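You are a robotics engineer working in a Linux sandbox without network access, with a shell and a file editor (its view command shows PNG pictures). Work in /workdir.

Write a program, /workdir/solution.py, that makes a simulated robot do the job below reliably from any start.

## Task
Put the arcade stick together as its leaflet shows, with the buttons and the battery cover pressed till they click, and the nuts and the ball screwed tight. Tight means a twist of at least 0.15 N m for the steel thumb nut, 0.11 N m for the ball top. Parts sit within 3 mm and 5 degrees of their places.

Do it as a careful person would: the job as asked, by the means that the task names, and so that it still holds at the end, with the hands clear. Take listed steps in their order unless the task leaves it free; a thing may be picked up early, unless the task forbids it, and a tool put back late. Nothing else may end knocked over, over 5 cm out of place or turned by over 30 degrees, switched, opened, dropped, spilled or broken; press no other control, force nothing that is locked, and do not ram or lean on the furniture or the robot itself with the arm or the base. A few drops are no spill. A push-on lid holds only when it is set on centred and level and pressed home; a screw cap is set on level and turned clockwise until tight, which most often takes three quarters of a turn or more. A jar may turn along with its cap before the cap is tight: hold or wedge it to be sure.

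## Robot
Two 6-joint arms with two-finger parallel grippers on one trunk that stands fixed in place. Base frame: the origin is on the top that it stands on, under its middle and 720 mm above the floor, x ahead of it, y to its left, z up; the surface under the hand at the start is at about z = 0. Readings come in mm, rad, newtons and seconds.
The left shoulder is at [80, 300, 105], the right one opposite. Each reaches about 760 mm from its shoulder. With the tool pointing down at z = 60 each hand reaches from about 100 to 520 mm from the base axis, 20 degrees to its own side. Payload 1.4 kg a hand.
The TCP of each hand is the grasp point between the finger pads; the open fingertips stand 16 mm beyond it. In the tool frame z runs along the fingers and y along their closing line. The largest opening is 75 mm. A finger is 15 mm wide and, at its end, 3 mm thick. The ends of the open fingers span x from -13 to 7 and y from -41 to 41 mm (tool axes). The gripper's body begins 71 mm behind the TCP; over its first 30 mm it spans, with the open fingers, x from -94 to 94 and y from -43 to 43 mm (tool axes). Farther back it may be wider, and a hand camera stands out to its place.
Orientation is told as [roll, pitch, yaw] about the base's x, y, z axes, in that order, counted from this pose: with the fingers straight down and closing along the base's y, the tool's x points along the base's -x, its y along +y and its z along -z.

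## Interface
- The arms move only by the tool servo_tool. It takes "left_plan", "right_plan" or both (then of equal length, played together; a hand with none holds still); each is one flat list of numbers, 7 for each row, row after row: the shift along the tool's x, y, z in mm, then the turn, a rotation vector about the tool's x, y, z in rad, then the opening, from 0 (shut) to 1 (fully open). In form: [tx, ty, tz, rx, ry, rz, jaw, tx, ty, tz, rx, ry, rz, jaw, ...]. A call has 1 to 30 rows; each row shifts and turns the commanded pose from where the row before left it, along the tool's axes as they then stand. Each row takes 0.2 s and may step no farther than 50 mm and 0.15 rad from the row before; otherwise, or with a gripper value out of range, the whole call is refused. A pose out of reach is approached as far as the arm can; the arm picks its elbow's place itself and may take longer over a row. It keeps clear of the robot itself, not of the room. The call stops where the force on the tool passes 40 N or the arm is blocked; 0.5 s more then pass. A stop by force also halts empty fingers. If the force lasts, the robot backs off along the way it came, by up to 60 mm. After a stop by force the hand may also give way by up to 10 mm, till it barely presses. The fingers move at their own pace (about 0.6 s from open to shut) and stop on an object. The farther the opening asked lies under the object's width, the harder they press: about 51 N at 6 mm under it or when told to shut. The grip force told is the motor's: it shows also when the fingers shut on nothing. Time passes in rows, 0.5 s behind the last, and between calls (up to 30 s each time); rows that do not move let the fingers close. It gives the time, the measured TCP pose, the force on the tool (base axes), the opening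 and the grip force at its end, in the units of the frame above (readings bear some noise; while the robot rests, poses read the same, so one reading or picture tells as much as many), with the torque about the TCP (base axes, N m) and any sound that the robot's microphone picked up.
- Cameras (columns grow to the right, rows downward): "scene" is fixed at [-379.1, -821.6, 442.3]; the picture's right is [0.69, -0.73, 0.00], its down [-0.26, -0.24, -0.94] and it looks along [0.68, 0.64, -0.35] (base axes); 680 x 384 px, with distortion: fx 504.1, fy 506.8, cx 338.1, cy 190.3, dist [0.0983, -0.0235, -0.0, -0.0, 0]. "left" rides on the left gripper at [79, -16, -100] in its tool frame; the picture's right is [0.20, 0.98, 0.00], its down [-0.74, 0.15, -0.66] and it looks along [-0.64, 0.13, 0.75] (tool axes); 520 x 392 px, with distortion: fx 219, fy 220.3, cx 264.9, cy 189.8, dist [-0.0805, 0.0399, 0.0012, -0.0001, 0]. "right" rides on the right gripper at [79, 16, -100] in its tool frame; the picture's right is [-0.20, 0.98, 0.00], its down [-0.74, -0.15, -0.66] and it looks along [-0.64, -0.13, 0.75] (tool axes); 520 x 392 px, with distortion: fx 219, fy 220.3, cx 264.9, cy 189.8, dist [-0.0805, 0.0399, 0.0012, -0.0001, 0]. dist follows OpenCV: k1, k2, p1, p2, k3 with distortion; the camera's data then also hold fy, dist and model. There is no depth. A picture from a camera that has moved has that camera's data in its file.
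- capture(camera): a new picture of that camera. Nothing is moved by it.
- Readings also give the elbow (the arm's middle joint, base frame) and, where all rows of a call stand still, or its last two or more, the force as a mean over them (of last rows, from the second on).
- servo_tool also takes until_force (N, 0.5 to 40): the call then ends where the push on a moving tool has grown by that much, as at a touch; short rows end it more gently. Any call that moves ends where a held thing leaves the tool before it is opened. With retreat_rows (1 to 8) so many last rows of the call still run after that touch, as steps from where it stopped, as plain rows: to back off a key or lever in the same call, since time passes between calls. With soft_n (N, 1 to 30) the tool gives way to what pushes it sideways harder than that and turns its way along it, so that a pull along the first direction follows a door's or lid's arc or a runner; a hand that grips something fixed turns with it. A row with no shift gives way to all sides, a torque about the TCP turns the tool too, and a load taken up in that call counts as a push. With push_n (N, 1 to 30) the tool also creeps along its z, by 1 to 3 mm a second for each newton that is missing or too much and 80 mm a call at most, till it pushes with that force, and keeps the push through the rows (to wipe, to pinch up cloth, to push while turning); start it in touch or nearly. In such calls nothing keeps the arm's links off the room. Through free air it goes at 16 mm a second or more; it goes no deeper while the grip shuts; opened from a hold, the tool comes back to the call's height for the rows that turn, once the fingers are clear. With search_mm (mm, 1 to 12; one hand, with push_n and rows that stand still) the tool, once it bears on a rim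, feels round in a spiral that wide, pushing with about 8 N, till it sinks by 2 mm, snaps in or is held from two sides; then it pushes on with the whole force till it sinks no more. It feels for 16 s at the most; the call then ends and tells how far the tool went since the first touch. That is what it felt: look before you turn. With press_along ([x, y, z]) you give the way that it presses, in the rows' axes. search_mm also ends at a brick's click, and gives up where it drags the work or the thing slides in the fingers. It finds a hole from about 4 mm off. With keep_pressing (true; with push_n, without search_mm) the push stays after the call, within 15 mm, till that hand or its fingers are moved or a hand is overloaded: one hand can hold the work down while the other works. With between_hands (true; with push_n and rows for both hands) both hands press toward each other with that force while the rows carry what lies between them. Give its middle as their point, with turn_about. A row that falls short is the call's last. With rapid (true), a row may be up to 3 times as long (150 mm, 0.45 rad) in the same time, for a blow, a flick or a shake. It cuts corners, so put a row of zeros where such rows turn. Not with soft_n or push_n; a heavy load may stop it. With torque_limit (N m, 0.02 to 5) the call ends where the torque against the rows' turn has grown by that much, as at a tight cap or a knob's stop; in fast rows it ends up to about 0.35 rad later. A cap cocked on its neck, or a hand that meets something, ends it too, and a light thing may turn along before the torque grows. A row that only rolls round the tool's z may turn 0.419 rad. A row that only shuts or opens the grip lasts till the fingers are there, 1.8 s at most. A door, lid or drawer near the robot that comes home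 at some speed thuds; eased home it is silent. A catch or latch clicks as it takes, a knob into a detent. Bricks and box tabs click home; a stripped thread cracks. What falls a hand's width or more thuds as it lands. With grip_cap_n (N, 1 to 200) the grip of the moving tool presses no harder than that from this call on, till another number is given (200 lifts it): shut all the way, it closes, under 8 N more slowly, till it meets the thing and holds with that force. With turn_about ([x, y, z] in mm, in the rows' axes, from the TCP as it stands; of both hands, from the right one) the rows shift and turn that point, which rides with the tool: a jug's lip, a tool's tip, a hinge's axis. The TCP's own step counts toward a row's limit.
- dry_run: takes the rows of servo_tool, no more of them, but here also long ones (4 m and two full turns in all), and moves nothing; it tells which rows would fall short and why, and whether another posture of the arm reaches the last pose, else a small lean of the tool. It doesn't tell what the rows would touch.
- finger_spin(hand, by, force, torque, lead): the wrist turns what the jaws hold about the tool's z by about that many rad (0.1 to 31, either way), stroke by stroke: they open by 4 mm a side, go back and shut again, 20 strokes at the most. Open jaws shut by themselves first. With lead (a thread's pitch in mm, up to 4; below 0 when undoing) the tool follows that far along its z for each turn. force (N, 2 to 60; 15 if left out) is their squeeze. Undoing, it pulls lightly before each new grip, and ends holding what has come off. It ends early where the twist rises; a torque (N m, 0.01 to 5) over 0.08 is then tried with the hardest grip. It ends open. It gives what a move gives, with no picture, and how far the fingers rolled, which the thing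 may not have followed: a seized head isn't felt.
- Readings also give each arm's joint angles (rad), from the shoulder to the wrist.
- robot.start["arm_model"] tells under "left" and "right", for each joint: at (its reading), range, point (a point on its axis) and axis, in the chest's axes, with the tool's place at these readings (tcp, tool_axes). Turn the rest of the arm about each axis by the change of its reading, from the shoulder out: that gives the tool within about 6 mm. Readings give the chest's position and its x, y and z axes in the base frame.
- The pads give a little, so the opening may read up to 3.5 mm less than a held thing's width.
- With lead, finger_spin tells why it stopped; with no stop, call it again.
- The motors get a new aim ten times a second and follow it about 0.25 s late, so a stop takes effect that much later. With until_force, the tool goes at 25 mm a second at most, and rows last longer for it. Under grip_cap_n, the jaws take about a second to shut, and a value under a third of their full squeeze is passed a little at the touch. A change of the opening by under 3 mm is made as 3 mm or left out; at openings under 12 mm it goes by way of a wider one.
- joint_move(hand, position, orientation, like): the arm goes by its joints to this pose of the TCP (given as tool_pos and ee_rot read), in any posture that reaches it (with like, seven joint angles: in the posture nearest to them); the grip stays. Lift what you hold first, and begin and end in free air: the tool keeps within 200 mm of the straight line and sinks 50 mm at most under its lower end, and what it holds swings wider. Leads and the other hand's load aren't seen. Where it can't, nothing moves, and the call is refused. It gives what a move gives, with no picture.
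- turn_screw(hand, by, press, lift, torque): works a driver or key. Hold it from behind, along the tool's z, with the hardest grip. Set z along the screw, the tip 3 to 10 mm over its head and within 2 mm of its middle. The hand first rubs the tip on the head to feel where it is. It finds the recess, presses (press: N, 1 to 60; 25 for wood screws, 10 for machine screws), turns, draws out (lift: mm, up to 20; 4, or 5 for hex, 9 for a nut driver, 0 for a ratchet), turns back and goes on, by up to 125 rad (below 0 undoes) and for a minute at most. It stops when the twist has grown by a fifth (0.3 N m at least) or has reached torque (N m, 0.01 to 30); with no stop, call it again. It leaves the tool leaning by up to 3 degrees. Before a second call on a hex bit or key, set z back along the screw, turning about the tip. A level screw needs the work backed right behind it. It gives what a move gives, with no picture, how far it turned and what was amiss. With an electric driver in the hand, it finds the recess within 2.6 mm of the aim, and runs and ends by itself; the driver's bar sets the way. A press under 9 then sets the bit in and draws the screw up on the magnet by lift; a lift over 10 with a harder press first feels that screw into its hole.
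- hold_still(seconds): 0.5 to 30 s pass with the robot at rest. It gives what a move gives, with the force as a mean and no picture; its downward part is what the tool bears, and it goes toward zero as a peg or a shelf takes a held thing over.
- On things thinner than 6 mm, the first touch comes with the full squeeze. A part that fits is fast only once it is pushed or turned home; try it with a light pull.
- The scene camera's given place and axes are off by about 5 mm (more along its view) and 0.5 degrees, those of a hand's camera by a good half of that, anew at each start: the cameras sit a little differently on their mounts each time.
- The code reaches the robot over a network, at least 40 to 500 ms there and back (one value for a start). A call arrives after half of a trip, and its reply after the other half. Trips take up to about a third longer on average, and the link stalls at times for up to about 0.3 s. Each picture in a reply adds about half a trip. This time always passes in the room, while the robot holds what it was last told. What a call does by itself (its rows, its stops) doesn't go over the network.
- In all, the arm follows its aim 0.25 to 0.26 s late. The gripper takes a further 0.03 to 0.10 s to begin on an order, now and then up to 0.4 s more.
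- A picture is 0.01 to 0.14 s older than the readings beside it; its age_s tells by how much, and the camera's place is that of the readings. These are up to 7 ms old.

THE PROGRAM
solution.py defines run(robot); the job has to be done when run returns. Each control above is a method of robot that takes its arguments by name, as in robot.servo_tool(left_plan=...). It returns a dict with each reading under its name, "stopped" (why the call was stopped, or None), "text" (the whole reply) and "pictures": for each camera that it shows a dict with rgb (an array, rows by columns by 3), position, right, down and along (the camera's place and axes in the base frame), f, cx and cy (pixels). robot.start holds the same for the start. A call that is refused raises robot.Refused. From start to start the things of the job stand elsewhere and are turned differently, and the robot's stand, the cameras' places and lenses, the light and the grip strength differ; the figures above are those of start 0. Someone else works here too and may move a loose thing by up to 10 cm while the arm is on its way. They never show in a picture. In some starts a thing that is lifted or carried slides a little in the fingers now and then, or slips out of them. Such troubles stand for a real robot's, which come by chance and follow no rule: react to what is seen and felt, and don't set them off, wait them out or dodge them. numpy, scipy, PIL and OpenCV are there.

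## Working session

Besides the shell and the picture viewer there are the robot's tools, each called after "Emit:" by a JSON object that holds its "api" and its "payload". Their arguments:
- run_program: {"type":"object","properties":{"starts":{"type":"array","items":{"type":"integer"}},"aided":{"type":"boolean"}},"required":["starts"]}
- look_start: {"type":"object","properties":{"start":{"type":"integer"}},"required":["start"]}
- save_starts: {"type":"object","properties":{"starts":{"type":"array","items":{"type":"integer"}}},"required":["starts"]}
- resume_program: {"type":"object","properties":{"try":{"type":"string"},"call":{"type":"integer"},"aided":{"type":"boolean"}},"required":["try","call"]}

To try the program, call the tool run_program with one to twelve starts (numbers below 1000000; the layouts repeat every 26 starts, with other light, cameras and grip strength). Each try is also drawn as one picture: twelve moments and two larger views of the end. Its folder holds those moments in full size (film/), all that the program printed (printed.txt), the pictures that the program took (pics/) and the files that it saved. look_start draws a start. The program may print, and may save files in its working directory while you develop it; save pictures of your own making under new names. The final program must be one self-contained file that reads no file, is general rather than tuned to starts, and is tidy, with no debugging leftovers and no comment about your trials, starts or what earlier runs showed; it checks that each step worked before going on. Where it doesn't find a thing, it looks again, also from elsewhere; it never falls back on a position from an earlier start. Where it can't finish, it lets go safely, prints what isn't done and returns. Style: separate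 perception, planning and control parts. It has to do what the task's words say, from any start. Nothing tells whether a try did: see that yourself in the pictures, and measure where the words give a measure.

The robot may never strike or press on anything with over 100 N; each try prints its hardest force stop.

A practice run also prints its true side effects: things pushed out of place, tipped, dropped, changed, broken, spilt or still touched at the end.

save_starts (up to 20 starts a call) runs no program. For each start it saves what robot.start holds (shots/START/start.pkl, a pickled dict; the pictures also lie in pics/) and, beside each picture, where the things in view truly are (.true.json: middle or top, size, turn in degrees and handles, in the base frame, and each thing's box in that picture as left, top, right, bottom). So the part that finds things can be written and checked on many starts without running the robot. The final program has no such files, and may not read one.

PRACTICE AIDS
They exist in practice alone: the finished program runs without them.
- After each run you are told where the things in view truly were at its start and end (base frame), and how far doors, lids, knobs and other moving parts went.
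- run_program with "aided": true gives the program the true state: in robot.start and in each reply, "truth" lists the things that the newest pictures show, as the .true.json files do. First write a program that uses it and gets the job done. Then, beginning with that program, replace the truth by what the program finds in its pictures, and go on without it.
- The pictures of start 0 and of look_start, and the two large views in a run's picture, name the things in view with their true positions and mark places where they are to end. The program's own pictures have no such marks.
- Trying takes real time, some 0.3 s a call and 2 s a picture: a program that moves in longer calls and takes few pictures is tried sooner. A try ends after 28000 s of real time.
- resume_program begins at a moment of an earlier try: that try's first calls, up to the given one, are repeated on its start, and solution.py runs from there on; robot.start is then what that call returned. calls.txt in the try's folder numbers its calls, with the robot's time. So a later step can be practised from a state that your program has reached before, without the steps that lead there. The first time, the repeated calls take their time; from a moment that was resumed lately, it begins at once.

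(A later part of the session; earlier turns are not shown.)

```bash
cd /workdir && cat src/00_head.py src/10_geometry.py src/20_kit.py
```

```text
"""Assemble the arcade stick with the right arm, in the order of its leaflet.

Lengths are in mm and angles in rad. A pose is a 4 x 4 matrix. The world frame is
the base frame, levelled so that z = 0 is the table. The file has five parts:
geometry, the kit, perception, planning and control, and the job that uses them.
"""
from collections import Counter
from contextlib import suppress
from dataclasses import dataclass
from functools import cache, cached_property, lru_cache
from itertools import islice, product

import cv2
import numpy as np
from scipy.ndimage import gaussian_filter1d
from scipy.optimize import least_squares
from scipy.spatial import ConvexHull
from scipy.spatial.transform import Rotation

DEG = np.pi / 180


class Trouble(Exception):
    """A step did not work out."""


class Lost(Trouble):
    """A part is neither in the hand nor standing on the table."""


# ======================================================================== geometry

def shift(x=0.0, y=0.0, z=0.0):
    pose = np.eye(4)
    pose[:3, 3] = x, y, z
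    return pose


def turn(axis, angle):
    """Turn about x, y or z (0, 1, 2); an array of angles gives a stack of poses."""
    cos, sin = np.cos(angle), np.sin(angle)
    i, j = (axis + 1) % 3, (axis + 2) % 3
    pose = np.zeros(np.shape(angle) + (4, 4)) + np.eye(4)
    pose[..., i, i] = pose[..., j, j] = cos
    pose[..., j, i], pose[..., i, j] = sin, -sin
    return pose


def nudge(step):
    """Pose of six numbers: a shift, then a rotation vector."""
    pose = shift(*step[:3])
    pose[:3, :3] = Rotation.from_rotvec(step[3:]).as_matrix()
    return pose


def step_of(pose):
    """The six numbers of a pose, or of each pose in a stack."""
    return np.concatenate([pose[..., :3, 3], Rotation.from_matrix(pose[..., :3, :3]).as_rotvec()], -1)


def inverse(pose):
    return np.linalg.inv(pose)


def carry(pose, points):
    return np.asarray(points, float) @ pose[:3, :3].T + pose[:3, 3]


def upright(x, y, z, yaw=0.0):
    return shift(x, y, z) @ turn(2, yaw)


def yaw_of(pose):
    return np.arctan2(pose[1, 0] - pose[0, 1], pose[0, 0] + pose[1, 1])


def tilt_of(pose):
    return np.arccos(np.clip(pose[2, 2], -1, 1))


def apart(pose, other):
    """The distance of two poses as seen from above."""
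    return np.linalg.norm(pose[:2, 3] - other[:2, 3])


def wrap(angle, period=2 * np.pi):
    return (angle + period / 2) % period - period / 2


def cross_matrix(v):
    return np.array([[0, -v[2], v[1]], [v[2], 0, -v[0]], [-v[1], v[0], 0]])


def adjoint(pose):
    """Maps a small step in the pose's own frame to the same motion in its parent's."""
    rot = pose[:3, :3]
    return np.block([[rot, cross_matrix(pose[:3, 3]) @ rot], [np.zeros((3, 3)), rot]])


def spread(mm, degrees):
    """Covariance of a step from its deviations (one number or three of each kind)."""
    return np.diag(np.r_[np.ones(3) * mm, np.ones(3) * degrees * DEG] ** 2)


def jacobian(function, at, delta=1e-5):
    base = function(at)
    return np.stack([(function(at + delta * e) - base) / delta for e in np.eye(len(at))], -1)


FINGERS_DOWN = np.diag([-1.0, 1.0, -1.0, 1.0])
ARM_FOOT = np.array([60.0, -300.0, 105.0])
FOOT_PLATE = np.array([45.0, 100.0])    # half its length and width
SHOULDER_OUT, UPPER_ARM, FOREARM, WRIST_DROP = 20.0, 264.0, (245.0, 60.0), 74.0
WRIST_TO_TCP = np.array([44.0, 0.0, 166.25])
JOINT_LOW = np.array([-2.583, -1.536, 0.035, -1.536, 0.035, -2.059])
JOINT_HIGH = np.array([3.019, 2.059, 3.054, 1.536, 3.107, 2.059])


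def arm_frames(joints):
    """Frames of the shoulder, the elbow, the two wrist joints and the tool."""
    q = np.moveaxis(np.asarray(joints), -1, 0)
    shoulder = shift(*ARM_FOOT) @ turn(2, q[0]) @ shift(SHOULDER_OUT) @ turn(1, q[1])
    elbow = shoulder @ shift(z=UPPER_ARM) @ turn(1, q[2] - np.pi / 2)
    pitch = elbow @ shift(FOREARM[0], 0, FOREARM[1]) @ turn(1, q[3] - np.pi / 2)
    wrist = pitch @ shift(z=-WRIST_DROP)
    tool = wrist @ turn(0, np.pi / 2 - q[4]) @ turn(2, -q[5]) @ FINGERS_DOWN @ shift(*WRIST_TO_TCP)
    return shoulder, elbow, pitch, wrist, tool


def tool_at(joints):
    return arm_frames(joints)[-1]


def joints_for(tool):
    """Elbow-up joint angles for a tool pose (or a stack); NaN where it is out of reach."""
    wrist = tool[..., :3, 3] - tool[..., :3, :3] @ WRIST_TO_TCP - ARM_FOOT
    swing = np.arctan2(wrist[..., 1], wrist[..., 0])
    m = turn(2, -swing) @ tool @ FINGERS_DOWN
    pitch = np.arctan2(m[..., 0, 2], m[..., 2, 2])
    side = -np.arcsin(np.clip(m[..., 1, 2], -1, 1))
    roll = np.arctan2(m[..., 1, 0], m[..., 1, 1])
    out = np.hypot(wrist[..., 0], wrist[..., 1]) - SHOULDER_OUT + WRIST_DROP * np.sin(pitch)
    up = wrist[..., 2] + WRIST_DROP * np.cos(pitch)
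    forearm = np.hypot(*FOREARM)
    cos = (out ** 2 + up ** 2 - UPPER_ARM ** 2 - forearm ** 2) / (2 * UPPER_ARM * forearm)
    bend = np.arccos(np.where(np.abs(cos) < 1, cos, np.nan))
    shoulder = np.arctan2(out, up) - np.arctan2(forearm * np.sin(bend), UPPER_ARM + forearm * np.cos(bend))
    elbow = bend + np.arctan2(FOREARM[1], FOREARM[0])
    return np.stack([swing, shoulder, elbow, pitch + np.pi - shoulder - elbow, np.pi / 2 - side, -roll], -1)


def joint_room(joints):
    """How far the nearest joint is from its limit; negative where the pose is out of reach."""
    return np.nan_to_num(np.minimum(joints - JOINT_LOW, JOINT_HIGH - joints).min(-1), nan=-1.0)


def all_round(count):
    """Directions spread evenly over the sphere."""
    up, swing = np.linspace(1, -1, count), np.arange(count) * np.pi * (3 - np.sqrt(5))
    return np.c_[np.sqrt(1 - up ** 2)[:, None] * np.c_[np.cos(swing), np.sin(swing)], up]


class Piece:
    """A convex solid, or a flat mark, given by its corner points.

    Its outline may not show at all, or may blend into the other pieces of the same thing.
    It has that thing's paint, unless it is dark."""

    def __init__(self, points, outlined=True, blends=False, dark=False):
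        self.points = np.asarray(points, float)
        self.outlined, self.blends, self.dark = outlined, blends, dark
        self.flat = np.ptp(self.points[:, 2]) < 1e-6
        self.centre = self.points.mean(0)
        self.radius = np.linalg.norm(self.points - self.centre, axis=1).max()
        if not self.flat:
            self.planes = np.unique(ConvexHull(self.points).equations.round(6), axis=0)

    def hides(self, eye, points, margin):
        """Which points cannot be seen from the eye, with the piece grown by the margin."""
        hidden = np.zeros(len(points), bool)
        if self.flat:
            return hidden
        rays, middle = points - eye, self.centre - eye
        aside = middle @ middle - (rays @ middle) ** 2 / np.einsum("ij,ij->i", rays, rays)
        near = aside < (self.radius + 2 * abs(margin)) ** 2
        if near.any():
            rate = self.planes[:, :3] @ rays[near].T + 1e-12
            cross = (margin - self.planes[:, :3] @ eye - self.planes[:, 3])[:, None] / rate
            enter, leave = np.where(rate < 0, cross, -np.inf).max(0), np.where(rate > 0, cross, np.inf).min(0)
            hidden[near] = (enter < leave) & (enter < 1) & (leave > 0)
        return hidden

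    def distance(self, points):
        """A lower bound of each point's distance from the piece; negative inside."""
        return (self.planes[:, :3] @ points.T + self.planes[:, 3:]).max(0)

    @cached_property
    def skin(self):
        """Points all over the piece's surface."""
        ways = all_round(int(20 + 4 * self.radius)) * np.ptp(self.points, axis=0)
        room = -self.planes[:, :3] @ self.centre - self.planes[:, 3]
        return self.centre + ways / (ways @ self.planes[:, :3].T / room).max(1)[:, None]

    @cached_property
    def lid(self):
        """Points on the piece's top, a few mm apart."""
        top = self.points[:, 2].max()
        rim = self.points[self.points[:, 2] > top - 0.35 * np.ptp(self.points[:, 2])]
        low, high = rim.min(0), rim.max(0)
        grid = np.stack(np.meshgrid(*(np.linspace(low[i], high[i], int((high[i] - low[i]) / 6) + 2) for i in (0, 1)),
                                    top - 0.01), -1).reshape(-1, 3)
        return np.vstack([rim[::1 + len(rim) // 40], grid[self.distance(grid) < 0.5]])


def lathe(profile, at=(0.0, 0.0), sides=48, **looks):
    """A piece turned about a vertical axis, from (radius, height) pairs."""
    angles = np.arange(sides) * 2 * np.pi / sides
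    return Piece([(at[0] + r * np.cos(a), at[1] + r * np.sin(a), z) for r, z in profile for a in angles], **looks)


def block(half_x, half_y, heights, at=(0.0, 0.0), corner=0.0, **looks):
    """A box, or with one height a flat rectangle, whose upright edges may be rounded."""
    arc = np.linspace(0, np.pi / 2, 5 if corner else 1)
    return Piece([(at[0] + sx * (half_x - corner + corner * np.cos(a)),
                   at[1] + sy * (half_y - corner + corner * np.sin(a)), z)
                  for z in heights for sx in (-1, 1) for sy in (-1, 1) for a in arc], **looks)


# ========================================================================= the kit
# The case's frame lies in the middle of its top: x to the player's right, y away from them.
# A part's frame lies in the middle of its foot.

CASE_TOP = 46.0
CASE_HALF = (134.7, 87.8)
RINGS = {"green": (100, 8), "yellow": (52, 10), "red": (4, 2),
         "purple": (96, -46), "orange": (48, -44), "blue": (0, -52)}
SMALL_HOLES = ((62, 63), (106, 63))
BAY, WELL = (-14, 59), (-88, -8)
STUDS = ((-88, -52), (-88, 36))
STUD_TOP = 19.0

CASE_BODY = block(*CASE_HALF, (-CASE_TOP, 0), outlined=False)
CASE_STUDS = [lathe([(3, 0), (3, STUD_TOP)], at, outlined=False, sides=12) for at in STUDS]
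CASE_MARKS = [block(*CASE_HALF, (0,)), block(27.55, 15.45, (0,), BAY), block(22.75, 22.75, (0,), WELL),
              *(lathe([(radius, 0)], at) for at in RINGS.values() for radius in (20.7, 15.2)),
              *(lathe([(11.6, 0)], at) for at in SMALL_HOLES)]

# A paint is a hue and its leeway in degrees, and ranges of saturation and brightness, under a warm white light.
WHITE_LIGHT = np.array([1.06, 1.0, 0.88])
PAINTS = {"red": (3, 10, (0.45, 1), (0.12, 1)), "orange": (24, 6.5, (0.78, 1), (0.38, 1)),
          "yellow": (53, 7.5, (0.7, 1), (0.3, 1)), "green": (115, 28, (0.35, 1), (0.15, 1)),
          "blue": (210, 16, (0.38, 1), (0.25, 1)), "purple": (285, 30, (0.28, 1), (0.18, 1)),
          "teal": (171, 16, (0.35, 1), (0.15, 1)), "white": (0, 180, (0, 0.34), (0.48, 1)),
          "steel": (0, 180, (0, 0.42), (0.3, 1)), "grey": (0, 180, (0, 0.36), (0.17, 0.75)),
          "black": (0, 180, (0, 0.5), (0, 0.45)), "wood": (37, 9, (0.42, 0.92), (0.13, 1))}


@dataclass(eq=False)
class Kind:
    """What a sort of part looks like, and where the fingers take it."""
    name: str
    pieces: list
    paint: str
    face: Piece             # a flat patch that shows the paint from wherever it is seen
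    grip_widths: tuple      # across its y, and for a box also across its x
    grip_height: float      # of the pads' hold, above the foot
    grip_depth: float       # how far the fingertips reach beyond that hold
    waist: float            # the height at which it is taken when it has fallen over
    period: float = 0.0     # the turn after which it looks the same; 0 if it is round
    shade: float = -1.0     # the height up to which its outline melts into its shadow on the table

    def __post_init__(self):
        self.solids = [piece for piece in self.pieces if not piece.flat]
        self.corners = np.vstack([piece.points for piece in self.solids])
        self.height = self.corners[:, 2].max()
        self.radius = np.hypot(*self.corners[:, :2].T).max()
        self.rise = self.height - self.grip_height + self.grip_depth    # how far it reaches up between the fingers

    def resting(self, turned):
        """Its pose when so turned, with its middle over the origin and its lowest point level with that."""
        pose = turned @ shift(z=-self.height / 2)
        return shift(z=-carry(pose, self.corners)[:, 2].min()) @ pose

    def skew(self, grasp):
        """How far a box is from lying square between the fingers, for a pose of the tool in its frame."""
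        angle = abs(wrap(np.arctan2(grasp[0, 1], grasp[1, 1]), np.pi / 2))
        return angle if len(self.grip_widths) > 1 and angle > 10 * DEG else 0.0

    def width(self, grasp):
        """Between the fingers."""
        skew = self.skew(grasp)
        return self.grip_widths[0 if abs(grasp[1, 1]) > 0.7 else -1] / np.cos(skew) + 14 * np.tan(skew)

    def opening(self, grasp):
        """That the fingers come down with."""
        return min(self.width(grasp) + 12, FULL_OPENING)

    def leeway(self, grasp):
        """How far from its middle a box can be taken, as a shift in its frame."""
        across = int(abs(grasp[1, 1]) > 0.7)
        length, width = self.grip_widths[across], self.grip_widths[1 - across]
        return np.eye(2)[1 - across] * max(0.0, (length - width * np.tan(self.skew(grasp))) / 2 - 6)

    def awkward(self, grasp):
        """Whether a grip is askew, far off the middle, or leans so far that the camera cannot place the part."""
        return (self.skew(grasp) > 0 or np.hypot(*carry(grasp, [0, 0, FINGER_TIP])[:2]) > 8
                or tilt_of(grasp @ FINGERS_DOWN) > 20 * DEG)


def button(colour, radius):
    pieces = [lathe([(radius - 3.2, 0), (radius - 3.2, 16)], outlined=False, dark=True),
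              lathe([(radius, 16), (radius, 19)]),
              lathe([(radius - 4, 19), (radius - 4, 27), (radius - 5, 28)], blends=True)]
    return Kind(f"{colour} button", pieces, colour, lathe([(radius - 1, 22)]), (2 * radius - 8,), 25.5, 3.5, 17)


BUTTONS = {"white": button("white", 14), **{colour: button(colour, 17) for colour in RINGS}}
BATTERY = Kind("battery pack", [block(27, 15, (0, 32)), block(12.8, 5.5, (32,))],
               "teal", block(27, 15, (24,)), (30, 54), 29, 3.5, 18, np.pi)
COVER = Kind("battery cover", [block(30.5, 19, (0.3, 13.7), corner=2), block(27.6, 15.6, (0.3,))],
             "grey", block(30.7, 19, (11,)), (38, 61.4), 8.5, 5.5, 7, np.pi, 1)
JOYSTICK = Kind("joystick unit",
                [block(22, 22, (0, 22), dark=True), block(25.9, 58, (22, 29.8)), block(25.9, 58, (29.8,)),
                 lathe([(4.5, 29.8), (4.5, 66.8)], sides=16), lathe([(3, 66.8), (3, 75.3)], sides=16),
                 lathe([(3.4, 29.8)], (0, 44), sides=16), lathe([(3.4, 29.8)], (0, -44), sides=16)],
                "steel", block(25.9, 58, (29.8,)), (9,), 52, 12, 52, np.pi, 28)
NUT = Kind("thumb nut", [lathe([(11.5, 0), (11.5, 9)]), lathe([(11.5, 9)]), lathe([(2.9, 9)], sides=16)],
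           "steel", lathe([(11.5, 9)]), (23,), 5, 3.5, 4.5)
SLEEVE = Kind("shaft sleeve", [lathe([(8.7, 0), (8.7, 32.6)]), lathe([(5.1, 32.6)])], "red", lathe([(8.7, 16)]),
              (17.4,), 23, 9, 19)
WASHER = Kind("dust washer", [lathe([(20.7, 0), (20.7, 3)]), lathe([(13.5, 3), (13.5, 10.8)], blends=True),
                              lathe([(9.6, 10.8)])], "black", lathe([(21, 4)]), (26.5,), 8.2, 3, 3)
BALL = Kind("ball top", [lathe([(17 * np.cos(a), 15 + 17 * np.sin(a)) for a in np.linspace(-1.08, 1.5, 14)], sides=32),
                         lathe([(3.2, 0)], sides=16)],
            "red", lathe([(17, 15)]), (34,), 15, 8, 15)


@dataclass(eq=False)
class Step:
    """One part's way into the case. Heights are those of its foot above the case's top."""
    kind: Kind
    place: tuple
    entry: float            # where it first can meet anything
    inside: float           # it cannot get so low unless it has found its way in
    seat: float
    clicks: bool = False
    turns: float = 0.0      # the length of its thread


LEAFLET = [Step(BATTERY, BAY, 0, -5, -24), Step(COVER, BAY, 9, 5.5, 0, clicks=True),
           *(Step(BUTTONS["white"], at, 0, -5, -16, clicks=True) for at in SMALL_HOLES),
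           *(Step(BUTTONS[colour], at, 0, -5, -16, clicks=True) for colour, at in RINGS.items()),
           Step(JOYSTICK, WELL, 0, -8, -22),
           *(Step(NUT, at, STUD_TOP, 15.5, 8, turns=6) for at in STUDS),
           Step(SLEEVE, WELL, 54, 40, 8), Step(WASHER, WELL, 41, 35, 8), Step(BALL, WELL, 54, 50.5, 44, turns=3)]

# A finger's cross sections: z, near and far x, and the inner and outer y at each of the two.
FINGER_SECTIONS = ((11.75, 6.4, -5.6, 0.0, 0.0, 2.4, 1.8), (-16.3, 7.8, -28.2, 0.2, 0.35, 6.4, 3.0),
                   (-52.0, 8.0, -61.3, 3.0, 5.6, 21.1, 18.0), (-71.0, 8.0, -94.0, 3.0, 5.6, 22.0, 22.0))
FINGER_TIP, FULL_OPENING = 13.3, 75.0
HAND_BODY = block(52, 50, (-101, -70), (-42, 0), outlined=False)
CAMERA_MOUNT = block(45, 20, (-125, -84), (50, 12))
WRIST = lathe([(60, -210), (60, -101)], (-44, 0), sides=12)


def finger(side, width=0.0):
    corners = [[(x, side * (width / 2 + y), z) for x, y in ((near, inner), (near, outer), (far, inner_far),
                                                            (far, outer_far))]
               for z, near, far, inner, inner_far, outer, outer_far in FINGER_SECTIONS]
    return [Piece(corners[i] + corners[i + 1], outlined=i < 2) for i in range(len(corners) - 1)]


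FINGERS = {side: finger(side) for side in (-1, 1)}


def hand_pieces(width):
    """The hand's pieces and their poses in the tool's frame."""
    return [(HAND_BODY, np.eye(4))] + [(piece, shift(y=side * width / 2))
                                       for side, pieces in FINGERS.items() for piece in pieces]
```

```bash
cd /workdir && cat src/34_finder.py && cat dev/dbg.py && cat dev/drop.py
```

```text
CELL = 3.0
CELLS = np.stack(np.meshgrid(np.arange(0, 700, CELL), np.arange(-680, 260, CELL), indexing="ij"), -1)
TABLE_SIDES = (-600, 170)   # the y of the table's edge, and of the end of the arm's share of it


@dataclass(eq=False)
class Thing:
    """A part and its pose: in the world, in the case's frame if mounted, in the tool's if held."""
    kind: Kind
    pose: np.ndarray
    score: float = 1.0

    @property
    def stands(self):
        return tilt_of(self.pose) < 15 * DEG

    def upright_on(self, floor=0.0):
        """The pose in which it would stand on a floor, straight under its middle."""
        return upright(*carry(self.pose, [0, 0, self.kind.height / 2])[:2], floor, yaw_of(self.pose))

    def turned_over(self):
        return Thing(self.kind, self.pose @ shift(z=self.kind.height) @ turn(0, np.pi))

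    def solids(self, frame=np.eye(4)):
        return [(piece, frame @ self.pose) for piece in self.kind.solids]

    def covers(self, other):
        """Whether the middle of another thing lies within this one, or nearly."""
        x, y, _ = carry(inverse(self.pose), other.pose[:3, 3])
        return (np.abs([x, y]) < np.abs(self.kind.face.points[:, :2]).max(0) + 8).all()


class View:
    """A picture with the camera's place in the world and the solids known to be in its way."""

    def __init__(self, picture, camera, solids):
        self.picture, self.camera, self.back = picture, camera, inverse(camera)
        self.blockers = [(piece, self.back @ pose, 1.2) for piece, pose in solids]
        self._plane = None, None, None

    def behind(self, solids):
        """The same view with more solids in its way."""
        view = View(self.picture, self.camera, solids)
        view.blockers += self.blockers
        return view

    def sight(self, points):
        """The pixels of world points, and how well each is seen (0 if not at all)."""
        seen = carry(self.back, points)
        pixels, distance = self.picture.pixels(seen), np.linalg.norm(seen, axis=1)
        clear = self.picture.shows(pixels, 2) & (seen[:, 2] > 0.45 * distance) & (distance < 520)
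        clear[clear] = ~self.picture.hidden(seen[clear], self.blockers)
        return pixels, clear * (200 / np.maximum(distance, 150)) ** 3

    def from_above(self, paint, height):
        """Where a paint shows on a level plane, cell by cell, and how well each cell is seen."""
        if height != self._plane[0]:
            pixels, weight = self.sight(np.c_[CELLS.reshape(-1, 2), np.full(CELLS.size // 2, height)])
            self._plane = height, np.float32(pixels).reshape(CELLS.shape), np.float32(weight).reshape(CELLS.shape[:2])
        _, pixels, weight = self._plane
        return self.picture.sample(self.picture.painted(paint), pixels) / np.float32(255), weight

    def fit(self, pieces, pose, covariance, reach, keep=None):
        """Fits an outline; both poses are in the world."""
        blockers = [blocker for blocker in self.blockers if blocker[0] not in pieces]
        fit = self.picture.fit(pieces, self.back @ pose, covariance, blockers, reach, keep)
        fit.pose = self.camera @ fit.pose
        return fit

    def fit_standing(self, kind, pose, covariance, reach):
        return self.fit(kind.pieces, pose, covariance, reach, lambda rim: rim[:, 2] > kind.shade)


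def face_stencils(face, yaw):
    """The cells inside a face and those in a band round it."""
    steps = np.arange(-np.ceil(face.radius / CELL) - 4, np.ceil(face.radius / CELL) + 5) * CELL
    cells = np.stack(np.meshgrid(steps, steps, indexing="ij"), -1) @ turn(2, yaw)[:2, :2]
    sides = ConvexHull(face.points[:, :2]).equations
    outside = (cells @ sides[:, :2].T + sides[:, 2]).max(-1)
    return (outside < -1).astype(np.float32), ((outside > 4) & (outside < 11)).astype(np.float32)


def paint_share(views, paint, height):
    """The share of the views that show a paint in each cell, and whether the cell is seen."""
    layers = [view.from_above(paint, height) for view in views]
    total = sum(weight for _, weight in layers)
    seen = np.minimum(total / 0.1, 1)
    return seen * sum(shown * weight for shown, weight in layers) / (total + 1e-6), seen


def likely_places(kind, views):
    """Places where the kind's paint fills its face, with table and not that paint round it; best first."""
    share, seen = paint_share(views, kind.paint, kind.face.centre[2])
    wood, _ = paint_share(views, "wood", kind.face.centre[2])

    def means(stencil, *layers):
        total = cv2.filter2D(seen, -1, stencil) + 0.1 * stencil.sum()
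        return [cv2.filter2D(layer, -1, stencil) / total for layer in layers]

    def likeness(inside, band):
        (filled,), (spilled, table) = means(inside, share), means(band, share, wood)
        return filled * (1 - spilled) * (0.6 + 0.4 * table)
    yaws = np.arange(0, kind.period, 12 * DEG) if kind.period else np.zeros(1)
    scores = np.array([likeness(*face_stencils(kind.face, yaw)) for yaw in yaws])
    best = scores.max(0)
    peaks = np.argwhere((best == cv2.dilate(best, np.ones((9, 9)))) & (best > 0.2))
    return sorted((Thing(kind, upright(*CELLS[i, j], 0, yaws[scores[:, i, j].argmax()]), best[i, j]) for i, j in peaks),
                  key=lambda thing: -thing.score)


def new_patches(kind, views, earlier, floor):
    """Patches of the kind's paint on a level floor that the earlier views do not show."""
    (share, _), (before, _) = (paint_share(some, kind.paint, floor + 10) for some in (views, earlier))
    share = np.maximum(share - cv2.dilate(before, np.ones((3, 3))), 0)
    glow = cv2.GaussianBlur(share, (0, 0), 9 / CELL) - cv2.GaussianBlur(share, (0, 0), 36 / CELL)
    peaks = np.argwhere((glow == cv2.dilate(glow, np.ones((15, 15)))) & (glow > 0.04))
    return [Thing(kind, shift(*CELLS[i, j], floor), glow[i, j]) for i, j in peaks]


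def upright_spread(kind, mm, degrees, height=0.5):
    """Covariance of a part that stands upright, its place known so well."""
    return spread([mm, mm, height], [0.1, 0.1, degrees if kind.period else 0.01])


def examine(thing, views, least=0.01, share=0.0):
    """Fits a thing that stands on the table to its best views and scores it.

    Gives None if no view shows it at least that well, and such a share of it."""
    kind, pose = thing.kind, thing.pose
    probes = np.vstack([kind.face.points[::max(1, len(kind.face.points) // 8)], [0, 0, kind.height]])
    sights = [view.sight(carry(pose, probes))[1] for view in views]
    shown = np.mean(np.array(sights) > 0, 1)
    merits = np.mean(sights, 1) * shown ** 2 * (shown >= share)
    best = [i for i in np.argsort(-merits)[:4] if merits[i] > max(0.15 * merits.max(), least)]
    if not best:
        return None
    for mm, degrees, reach in ((4.0, 6.0, 7.0), (1.0, 1.5, 2.0)):
        fits = [views[i].fit_standing(kind, pose, upright_spread(kind, mm, degrees), reach) for i in best]
        weights = [merits[i] * fit.support ** 4 + 1e-9 for i, fit in zip(best, fits)]
        step = np.average([step_of(inverse(pose) @ fit.pose) for fit in fits], 0, weights)
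        pose = pose @ upright(*step[:2], 0, step[5])
    return Thing(kind, pose, np.average([fit.support for fit in fits], weights=[fit.seen + 1e-9 for fit in fits]))


def ring_pattern(view):
    """The case's rough pose from its coloured rings, with the rings' middles in its frame and in the world."""
    layers = {colour: view.from_above(colour, CASE_TOP + 2) for colour in RINGS}
    glows = {colour: np.sqrt(cv2.GaussianBlur(shown * (weight > 0), (0, 0), 12 / CELL))
             for colour, (shown, weight) in layers.items()}
    best = 0.0, np.eye(4)
    for yaw in np.arange(0, 360, 4) * DEG:
        score = sum(np.roll(glows[colour], -np.round(turn(2, yaw)[:2, :2] @ at / CELL).astype(int), (0, 1))
                    for colour, at in RINGS.items())
        if score.max() > best[0]:
            best = score.max(), upright(*CELLS.reshape(-1, 2)[score.argmax()], CASE_TOP, yaw)
    known, found = [], []
    for colour, (shown, weight) in layers.items():
        distance = np.linalg.norm(CELLS - carry(best[1], [*RINGS[colour], 0])[:2], axis=-1)
        ring = shown * (distance < 32)
        if (weight[distance < 22] > 0).all() and ring.sum() * CELL ** 2 > 300:
            known.append([*RINGS[colour], 0])
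            found.append([*np.average(CELLS.reshape(-1, 2), 0, ring.ravel()), CASE_TOP + 2])
    return best[1], np.array(known, float), np.array(found)
"""debug wrapper: logs, checkpoints, resume"""
import lib,time,io,traceback
from lib import *
F=[None];N=[0];SH=[];TRUTH=[None];A=[None]
def log(*a):
    if F[0] is None: F[0]=open('debug.txt','a')
    print(*a,file=F[0],flush=True)
lib.log=log
class Rob:
    def __init__(s,r): s.r=r;s.start=r.start;s.Refused=r.Refused
    def __getattr__(s,n):
        f=getattr(s.r,n)
        def g(**k):
            x=f(**k);N[0]+=1
            if n=='capture': TRUTH[0]=x.get('truth')
            return x
        return g
import re
def notes(r): return [l for l in r['text'].split('\n') if l and not re.match(r'(left_|right_|chest|clock|truth|right joints allow|left joints allow)',l)]
D=[0]
def wrap_(cls,name,after=None,before=None):
    f=getattr(cls,name)
    def g(s,*a,**k):
        if before: before(s,*a,**k)
        r=f(s,*a,**k)
        if after: after(s,r,*a,**k)
        return r
    setattr(cls,name,g)
def fmt(P): return f"{P[:3,3].round(1)} yaw {yaw_of(P)/DEG:.1f} tilt {tilt_of(P)/DEG:.1f}"
def fmth(P): return f"{P[:3,3].round(2)} axis {(P[:3,2]/DEG).round(1)[:2]}"
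def a_send(s,r,aims,opening=None,**k):
    T=s.tool;x=''
    j=A[0]
    if j and j.hand.held and j.todo and j.calibration.knows_case:
        d=inverse(j.calibration.case()@shift(*j.todo[0].place))@T@j.hand.held.pose
        if np.hypot(*d[:2,3])<15: x=f' part {d[:3,3].round(1)}'
    log(f"    #{N[0]} t{s.reply['clock']:.0f} n{len(aims)} tcp {T[:3,3].round(1)} y{yaw_of(T@FINGERS_DOWN)/DEG:.0f} F {s.force} Mz {s.twist} w {s.width} g {s.reply['right_grasp_force']}{x}",k or '',notes(s.reply) or '')
wrap_(Arm,'send',a_send)
def a_shoot(s,r):
    SH.append(dict(n=N[0],stance=r.stance.__dict__,held=r.held and (r.held.kind.name,r.held.pose),values=s.arm.calibration.values.copy(),truth=TRUTH[0],step=len(LEAFLET)-len(A[0].todo)))
    log(f'  shot #{N[0]}')
wrap_(Hand,'shoot',a_shoot)
wrap_(Hand,'settle',lambda s,r,goal,*a,**k:log('  settled %.1f %.1f'%s.miss(goal)))
wrap_(Hand,'comes_off',lambda s,r:log('  comes_off',r))
wrap_(Hand,'feel_in',lambda s,r,*a,**k:log('  feel_in',r))
wrap_(Scene,'see_case',lambda s,r,sh:log('  case',None if r is None else (step_of(inverse(s.calibration.case())@r)/[1,1,1,DEG,DEG,DEG]).round(2),'places',(len(s.calibration.values)-24)//3))
wrap_(Scene,'see_grasped',lambda s,r,sh,t:log('  grasped',fmth(r.pose),'%.2f'%r.score))
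wrap_(Scene,'see_held',lambda s,r,sh:log('  held','same' if r is sh.held else 'SLID '+fmth(r.pose)+' %.2f'%r.score))
wrap_(Scene,'see_mounted',lambda s,r,*a:log('  mounted',r.kind.name,fmt(r.pose),'%.2f'%r.score))
OLD={}
def b_stock(s,*a): OLD.clear();OLD.update({t:t.pose for t in s.loose})
def a_stock(s,r,*a):
    k=A[0].todo[0].kind
    log('  stock',len(s.loose),'/',len(A[0].todo),*[f'NEW {t.kind.name} {t.pose[:2,3].round()} {t.score:.2f};' for t in s.loose if t not in OLD],*[f'LOST {t.kind.name};' for t in OLD if t not in s.loose],*[f'{t.kind.name} d {(t.pose-OLD[t])[:2,3].round(1)};' for t in s.loose if t in OLD and (t.kind is k or apart(t.pose,OLD[t])>3)])
wrap_(Scene,'take_stock',a_stock,b_stock)
def a_grasp(s,r,t,st):
    T=t.pose@r;log('  grasp at',t.pose[:2,3].round(),'roll %.0f lean %.0f clear %.0f strain %.1f'%(wrap(yaw_of(T@FINGERS_DOWN)-bearing(T))/DEG,np.arcsin(r[2,0])/DEG*-1,s.clearance(T,t.kind.width(r)+12,s.obstacles(t.pose,t)),s.strain(T)),'r %.0f foot %.0f skew %.0f'%(reach(T),s.foot_room(T),t.kind.skew(r)/DEG),'off',carry(r,[0,0,FINGER_TIP])[:2].round(),'AWKWARD'*bool(t.kind.awkward(r)))
wrap_(Planner,'grasp',a_grasp)
wrap_(Planner,'drag',lambda s,r,t:log('  DRAG',t.pose[:2,3].round(),r[1],'roll %.0f tilt %.0f'%(wrap(yaw_of(r[0]@FINGERS_DOWN)-bearing(r[0]))/DEG,tilt_of(r[0]@FINGERS_DOWN)/DEG)))
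wrap_(Planner,'stroke',lambda s,r,*a:log('  stroke %.0f'%(2*r[1]/DEG)))
wrap_(Arm,'may_pass',lambda s,r,w,o=None:log('  may_pass',r,'#%d'%N[0],'r %.0f'%reach(tool_at(w[-1])),o))
wrap_(Hand,'turn_till_tight',lambda s,r,*a:log('  turns %.1f'%r))
wrap_(Assembly,'set_down',lambda s,r:log('  SETDOWN',fmt(s.scene.loose[0].pose)))
wrap_(Scene,'traces',lambda s,r,*a:log('  FALL traces',[p[:3,3].round().astype(int).tolist() for p in r[:8]],len(r)))
def fmtf(t): return t and f"{carry(t.pose,[0,0,t.kind.height/2]).round(1)} tilt {tilt_of(t.pose)/DEG:.0f} s {t.score:.2f}"
wrap_(Sighting,'near',lambda s,r,p:log('  FALL near',p[:3,3].round(),'views',len(s.views),'->',fmtf(r),'#%d'%N[0]))
wrap_(Scene,'see_fallen',lambda s,r,*a:log('  FALL seen',fmtf(r)))
wrap_(Planner,'waist_grasp',lambda s,r,t:log('  FALL waist lean %.0f rel %.0f roll %.0f open %.0f'%(tilt_of(r[0]@FINGERS_DOWN)/DEG,tilt_of(inverse(t.pose)@r[0]@FINGERS_DOWN)/DEG,wrap(yaw_of(r[0]@FINGERS_DOWN)-bearing(r[0]))/DEG,r[1])))
def a_put(s,r): log('  FALL put',fmtf(r));tell_truth(s)
wrap_(Assembly,'put_away',a_put)
RC=[0]
def b_rec(s,k): RC[0]+=1;checkpoint(s,f'r{RC[0]}')
wrap_(Assembly,'track_down',None,b_rec)
wrap_(Assembly,'stand_up',lambda s,r,t:log('  FALL RECOVERED',t.kind.name))
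wrap_(Assembly,'look_again',lambda s,r,t:log('  FALL again',fmtf(r)))
wrap_(Assembly,'take_off',None,lambda s,*a:log('  FALL TAKE OFF'))
STATIC={}
def _reg():
    for i,st in enumerate(LEAFLET): STATIC[f's{i}']=st;STATIC[f'k{i}']=st.kind
_reg();BYID={id(v):k for k,v in STATIC.items()}
class Pk(pickle.Pickler):
    def persistent_id(s,o): return 'robot' if isinstance(o,Rob) else 'fv' if s.slim and type(o) is list and o and isinstance(o[0],View) else BYID.get(id(o))
def load_ck(path,robot=None):
    class Up(pickle.Unpickler):
        def persistent_load(s,p): return robot if p=='robot' else load_ck(os.path.dirname(path)+'/first_views.pkl') if p=='fv' else STATIC[p]
    Picture.gains=Arm.gains=np.ones(3,np.float32)
    return Up(open(path,'rb')).load()
def checkpoint(j,name):
    r=j.arm.reply;j.arm.reply={k:v for k,v in r.items() if k!='pictures'}
    if not os.path.exists('first_views.pkl'):
        import copy;V=[copy.copy(v) for v in j.scene.first_views]
        for v in V: v._plane=None,None,None
        p=Pk(open('first_views.pkl','wb'));p.slim=False;p.dump(V);del p
    p=Pk(open(f'ck_{name}.pkl','wb'));p.slim=True;p.dump((j,N[0]));del p;log(f'CHECKPOINT ck_{name} call {N[0]}')
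def truth_line(j):
    T=TRUTH[0] or [];c=[t for t in T if 'case' in t['name']]
    if c:
        C=upright(*c[0]['centre'][:2],46,c[0]['yaw']*DEG)
        return [(t['name'],carry(inverse(C),t['centre'])[:2].round(1),t['foot_top_z'][0]-46,t['tilt']) for t in T if t['foot_top_z'][0]>5]
def b_mount(s,st):
    i=LEAFLET.index(st);log(f"=== {i} {st.kind.name} t {s.arm.reply['clock']}");checkpoint(s,i);save()
wrap_(Assembly,'mount',None,b_mount)
wrap_(Assembly,'finish',None,lambda s,st,*a:st.turns and checkpoint(s,f'{LEAFLET.index(st)}s'))
_init=Trouble.__init__
def tell_truth(j):
    for cam in ('scene','right'):
        T=j.arm.robot.r.capture(camera=cam).get('truth') or [];N[0]+=1
        log('  TRUTH',cam,[(t['name'],t['centre'],t['foot_top_z'],t['yaw'],t['tilt']) for t in T if j.todo[0].kind.name.split()[0] in t['name']+' thumb'*('nut' in t['name']) or 'case' in t['name']])
        if cam=='right': SH.append(dict(n=N[0],stance=j.arm.stance.__dict__,held=None,values=j.calibration.values.copy(),truth=T,step=len(LEAFLET)-len(j.todo)))
def t_init(s,*a):
    _init(s,*a);log('  TROUBLE',*a)
    if A[0] and A[0].todo and re.search('slipped|stands|thread|tight|go in|go home|case',a[0]): tell_truth(A[0])
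_mount=Assembly.mount
GO_ON=[False];LAST=[15]
def mount_on(s,st):
    if LEAFLET.index(st)>LAST[0]: return
    try: _mount(s,st)
    except Trouble as t:
        log('  GAVEUP',t);print('GAVEUP',t)
        if st.kind is JOYSTICK or not GO_ON[0]: raise
        if s.hand.held: s.set_down()
Assembly.mount=mount_on
Trouble.__init__=t_init
def save(): pickle.dump(SH,open('shots.pkl','wb'))
def go(robot,ck=None,prep=None):
    rob=Rob(robot);init=Assembly.__init__
    def ini(s,r):
        A[0]=s
        if ck:
            j,N[0]=load_ck(ck,rob);s.__dict__=j.__dict__;s.survey=lambda:None
            if prep: prep(s)
        else: init(s,r)
    Assembly.__init__=ini
    if ck:
        gs=lambda s:{k:v for k,v in s.__dict__.items() if k!='survey'};Assembly.__getstate__=gs
    try: lib.run(rob)
    except BaseException: log(traceback.format_exc());raise
    finally: save();print('clock',A[0].arm.reply['clock'],'calls',N[0])
"""practice only: lets parts fall in mid-carry, to try the recovery"""
from dbg import *
import dbg
def let_fall(j,step,rng):
    hand,arm=j.hand,j.arm
    yaw=j.planner.placing(step,hand.held.pose);goal=j.calibration.case()@upright(*step.place,step.entry+20,yaw)@inverse(hand.held.pose)
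    W=[j.calibration.joints(p) for p in j.planner.route(arm.tool,j.planner.raised(goal,max(TRAVEL_HEIGHT,goal[2,3])))]
    aims=[arm.aim]
    for w in W: aims+=arm._between(aims[-1],w+arm.bias,40.)
    aims=aims[1:31];k=int(rng.integers(min(4,len(aims)-1),len(aims)));aims=aims[:k+2]
    P=np.array(arm._plan(aims)).reshape(-1,7);P[k:,6]=min(1,(arm.width+8)/75)
    arm._take(arm.robot.servo_tool(right_plan=P.ravel().tolist()));arm.aim=aims[-1];arm.opening=P[-1,6]*75
    if arm.reply['stopped']: arm.aim,arm.bias=arm.joints.copy(),np.zeros(6)
    hand.held=None;log('  DROPPED row',k,'of',len(aims),fmt(arm.tool));arm.grip(0);arm.rest()
def go(robot,p=0.6,last=15,only=None):
    rng=np.random.default_rng(int(abs(robot.start['right_tool_pos'][0])*1000));todo={i for i in range(16) if rng.random()<p} if only is None else set(only)
    ins=Assembly.insert;dbg.LAST[0]=last
    def insert(s,st):
        i=LEAFLET.index(st)
        if i in todo:
            todo.remove(i);let_fall(s,st,rng);raise Lost(f'practice: {i} {st.kind.name} slipped')
        return ins(s,st)
    Assembly.insert=insert
    dbg.go(robot)
```

```bash
cd /workdir && ls runs/053_start241 runs/053_start312 | head -80; grep -n "" runs/053_start241/debug.txt | sed -n 1,90p | cut -c1-200
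```

```text
runs/053_start241:
calls.txt
ck_0.pkl
ck_1.pkl
ck_10.pkl
ck_11.pkl
ck_11s.pkl
ck_12.pkl
ck_12s.pkl
ck_13.pkl
ck_14.pkl
ck_15.pkl
ck_15s.pkl
ck_2.pkl
ck_3.pkl
ck_4.pkl
ck_5.pkl
ck_6.pkl
ck_7.pkl
ck_8.pkl
ck_9.pkl
ck_r1.pkl
debug.txt
film
film.png
first_views.pkl
pics
printed.txt
shots.pkl
solution.py

runs/053_start312:
calls.txt
ck_0.pkl
ck_1.pkl
ck_10.pkl
ck_11.pkl
ck_11s.pkl
ck_12.pkl
ck_12s.pkl
ck_13.pkl
ck_14.pkl
ck_15.pkl
ck_15s.pkl
ck_2.pkl
ck_3.pkl
ck_4.pkl
ck_5.pkl
ck_6.pkl
ck_7.pkl
ck_8.pkl
ck_9.pkl
ck_r1.pkl
ck_r10.pkl
ck_r11.pkl
ck_r12.pkl
ck_r13.pkl
ck_r2.pkl
ck_r3.pkl
ck_r4.pkl
ck_r5.pkl
ck_r6.pkl
ck_r7.pkl
ck_r8.pkl
ck_r9.pkl
debug.txt
film
film.png
first_views.pkl
pics
printed.txt
shots.pkl
solution.py
1:    #1 t3 n11 tcp [ 278.3 -347.   180.4] y0 F [ 2.7 -0.9  1.4] Mz 0.0 w 75.1 g 0.0  
2:    #3 t7 n12 tcp [ 209.2 -381.9  154.3] y-91 F [ 2.2 -2.1  1.4] Mz 0.0 w 0.0 g 37.5  
3:  shot #5
4:    #6 t10 n4 tcp [ 349.7 -377.5  155.8] y-70 F [-4.1  1.5 -1.6] Mz -0.01 w 0.0 g 37.5  
5:  shot #9
6:    #10 t14 n8 tcp [ 366.8 -425.1  154.7] y-12 F [-0.4  0.5  0.4] Mz -0.03 w 0.0 g 37.6  
7:  shot #12
8:    #13 t16 n3 tcp [ 259.5 -414.9  153.6] y-5 F [ 2.6 -1.   1.5] Mz -0.02 w 0.0 g 37.6  
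9:  shot #15
10:    #16 t19 n5 tcp [ 255.8 -264.4  156.3] y10 F [2.5 0.  0.5] Mz 0.02 w 0.0 g 38.0  
11:  shot #18
12:    #19 t22 n4 tcp [ 377.4 -232.   158.2] y12 F [-4.6 -1.8 -2. ] Mz 0.02 w 0.0 g 37.8  
13:  shot #21
14:    #22 t24 n5 tcp [327.7 -76.5 154.9] y20 F [-0.6 -0.2 -0.2] Mz 0.04 w 0.0 g 37.8  
15:  shot #24
16:    #25 t28 n10 tcp [285.2 -76.1 150.7] y85 F [-0.4  0.5 -1.1] Mz -0.06 w 0.0 g 38.2  
17:  shot #27
18:    #28 t32 n9 tcp [187.4 -98.3 155.3] y23 F [1.7 2.1 1.2] Mz 0.04 w 0.0 g 38.2  
19:  shot #30
20:    #31 t36 n11 tcp [ 186.  -113.6  155.3] y96 F [0.1 1.4 1.7] Mz -0.04 w 0.0 g 38.1  
21:  shot #33
22:  case None places 0
23:  case None places 0
24:  case None places 0
25:  case [-0.04  0.02 -0.03  0.03  0.04 -0.  ] places 1
26:  case [-0.1  -0.02 -0.    0.01 -0.01  0.  ] places 1
27:  case [-0.12  0.15 -0.01 -0.04 -0.   -0.03] places 1
28:  case [-0.22  0.21 -0.11 -0.04 -0.01 -0.07] places 1
29:  case [0.01 0.09 0.01 0.   0.01 0.03] places 1
30:  case [ 0.24 -0.19  0.01  0.02  0.04  0.01] places 1
31:  case [-0.39  0.39  0.09  0.04  0.01 -0.03] places 1
32:  case [-0.08  0.13  0.07 -0.01 -0.02 -0.08] places 1
33:  case [-0.19 -0.82  0.1   0.01 -0.03  0.13] places 1
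34:  case [ 0.46  0.61  0.06 -0.03 -0.01 -0.04] places 1
35:    #34 t43 n18 tcp [ 261.4 -131.8  148.6] y-40 F [-2.  -0.4 -1.8] Mz 0.02 w 75.1 g 0.1  
36:  shot #36
37:  case [ 0.09 -0.12  0.01  0.01 -0.   -0.02] places 1
38:    #37 t47 n9 tcp [ 233.5 -261.   165.1] y20 F [1.3 1.1 1.2] Mz -0.02 w 75.1 g 0.0  
39:  shot #39
40:  case [ 0.58 -0.21 -0.04  0.01 -0.01 -0.05] places 1
41:    #40 t50 n7 tcp [ 270.8 -331.1  159. ] y70 F [0.2 0.2 0.7] Mz -0.04 w 0.0 g 35.0  
42:  shot #42
43:  case [ 0.31 -0.1  -0.04  0.02 -0.01 -0.02] places 1
44:    #43 t53 n4 tcp [ 331.3 -230.   120.2] y100 F [-2.6 -1.4 -1.1] Mz 0.0 w 40.0 g 0.1  
45:  shot #45
46:  case [ 0.1   0.1  -0.05  0.02 -0.01 -0.12] places 1
47:    #46 t58 n14 tcp [ 291.3 -219.9  124.8] y0 F [-0.1  0.1 -0.4] Mz 0.06 w 0.0 g 38.7  
48:  shot #48
49:  case [ 0.07  0.01 -0.02  0.02  0.01  0.04] places 1
50:    #49 t60 n4 tcp [ 249.4 -232.3  129.2] y-0 F [1.1 0.5 1.2] Mz 0.02 w 75.1 g 0.1  
51:  shot #52
52:  case [ 0.14 -0.15 -0.09  0.04 -0.02 -0.02] places 1
53:    #53 t64 n4 tcp [ 262.1 -211.3  109.9] y20 F [-1.   0.2 -2. ] Mz 0.03 w 0.0 g 39.7  
54:  shot #56
55:  case [-0.23 -0.01 -0.06  0.02  0.01  0.06] places 1
56:    #57 t70 n13 tcp [ 331.1 -230.6  120.2] y-70 F [-0.9  0.  -0.1] Mz 0.02 w 75.1 g 0.0  
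57:  shot #59
58:  case [ 0.14 -0.17 -0.19  0.05 -0.02 -0.01] places 1
59:  stock 16 / 16 NEW joystick unit [ 452. -221.] 0.94; NEW purple button [ 360. -422.] 1.00; NEW dust washer [207. -30.] 0.98; NEW white button [ 338. -544.] 0.98; NEW battery cover [ 244. -435.] 0.
60:=== 0 battery pack t 71.1
61:CHECKPOINT ck_0 call 59
62:  grasp at [ 175. -511.] roll -3 lean -0 clear 28 strain 0.0 r 240 foot 63 skew 0 off [-0.  0.] 
63:    #60 t90 n12 tcp [ 173.5 -513.8  147.8] y-65 F [ 1.2 -1.   0.6] Mz -0.02 w 42.1 g 0.1  
64:  shot #62
65:  stock 16 / 16 battery pack d [0.6 0.1];
66:  grasp at [ 176. -511.] roll -4 lean -0 clear 28 strain 0.0 r 240 foot 63 skew 0 off [ 0. -0.] 
67:    #63 t94 n6 tcp [ 173.3 -511.7   55.6] y-65 F [-0.9 -1.1  1.6] Mz 0.02 w 42.1 g 0.0  
68:  shot #65
69:  stock 16 / 16 battery pack d [0.7 0.4];
70:    #66 t96 n1 tcp [ 176.6 -509.3   48.4] y-64 F [-0.1 -2.   0.2] Mz 0.03 w 42.1 g 0.0  
71:  settled 1.6 -0.9
72:    #69 t99 n2 tcp [ 176.7 -509.9   39.9] y-65 F [-0.4  0.7  1.2] Mz 0.01 w 42.1 g 0.0  
73:    #71 t101 n1 tcp [ 176.3 -510.6   39.3] y-65 F [0.4 0.1 0. ] Mz -0.01 w 42.1 g 0.0  
74:  settled 0.2 0.4
75:    #73 t103 n1 tcp [ 177.1 -510.8   38.1] y-65 F [-0.3 -0.1  0. ] Mz -0.01 w 29.4 g 40.4 {'grip_cap_n': 40.0} 
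76:  shot #75
77:  grasped [ 0.41 -0.84 38.11] axis [-0.3 -0. ] 0.97
78:    #76 t106 n3 tcp [ 177.4 -510.5   50.1] y-65 F [-0.5  0.3 -2.2] Mz 0.01 w 29.4 g 39.5  
79:    #78 t108 n25 tcp [ 184.3 -506.2  149. ] y-61 F [-1.3  1.3 -1.3] Mz -0.02 w 7.3 g 0.1  ['stopped in row 6 (right hand): the held thing left the tool; the commanded pose is now the measured one']
80:  TROUBLE the battery pack slipped out of the fingers
81:  TRUTH scene [('arcade stick case', [296.0, -213.0, 32.0], [0.0, 65.0], -95.0, 0), ('battery pack', [117.0, -496.0, 17.0], [0.0, 33.0], -163.0, 179), ('battery cover', [264.0, -426.0, 7.0], [0.0, 
82:  TRUTH right [('arcade stick case', [296.0, -213.0, 32.0], [0.0, 65.0], -95.0, 0), ('battery pack', [116.0, -496.0, 17.0], [0.0, 33.0], -163.0, 180), ('battery cover', [264.0, -426.0, 7.0], [0.0, 
83:    #81 t109 n1 tcp [ 184.3 -507.4  148.9] y-61 F [-0.4  0.1 -0.9] Mz -0.02 w 0.0 g 0.0  
84:CHECKPOINT ck_r1 call 82
85:    #83 t113 n10 tcp [ 258.7 -416.3  152.5] y-6 F [0.  0.4 0.5] Mz -0.02 w 0.0 g 0.1  
86:  shot #85
87:    #86 t118 n16 tcp [ 210.5 -381.3  154.1] y-90 F [ 0.6 -1.1  0.2] Mz -0.01 w 0.0 g 0.0  
88:  shot #88
89:    #89 t123 n17 tcp [ 256.9 -265.   154.7] y9 F [1.  0.7 0.3] Mz -0.03 w 0.0 g 0.0  
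90:  shot #91
```

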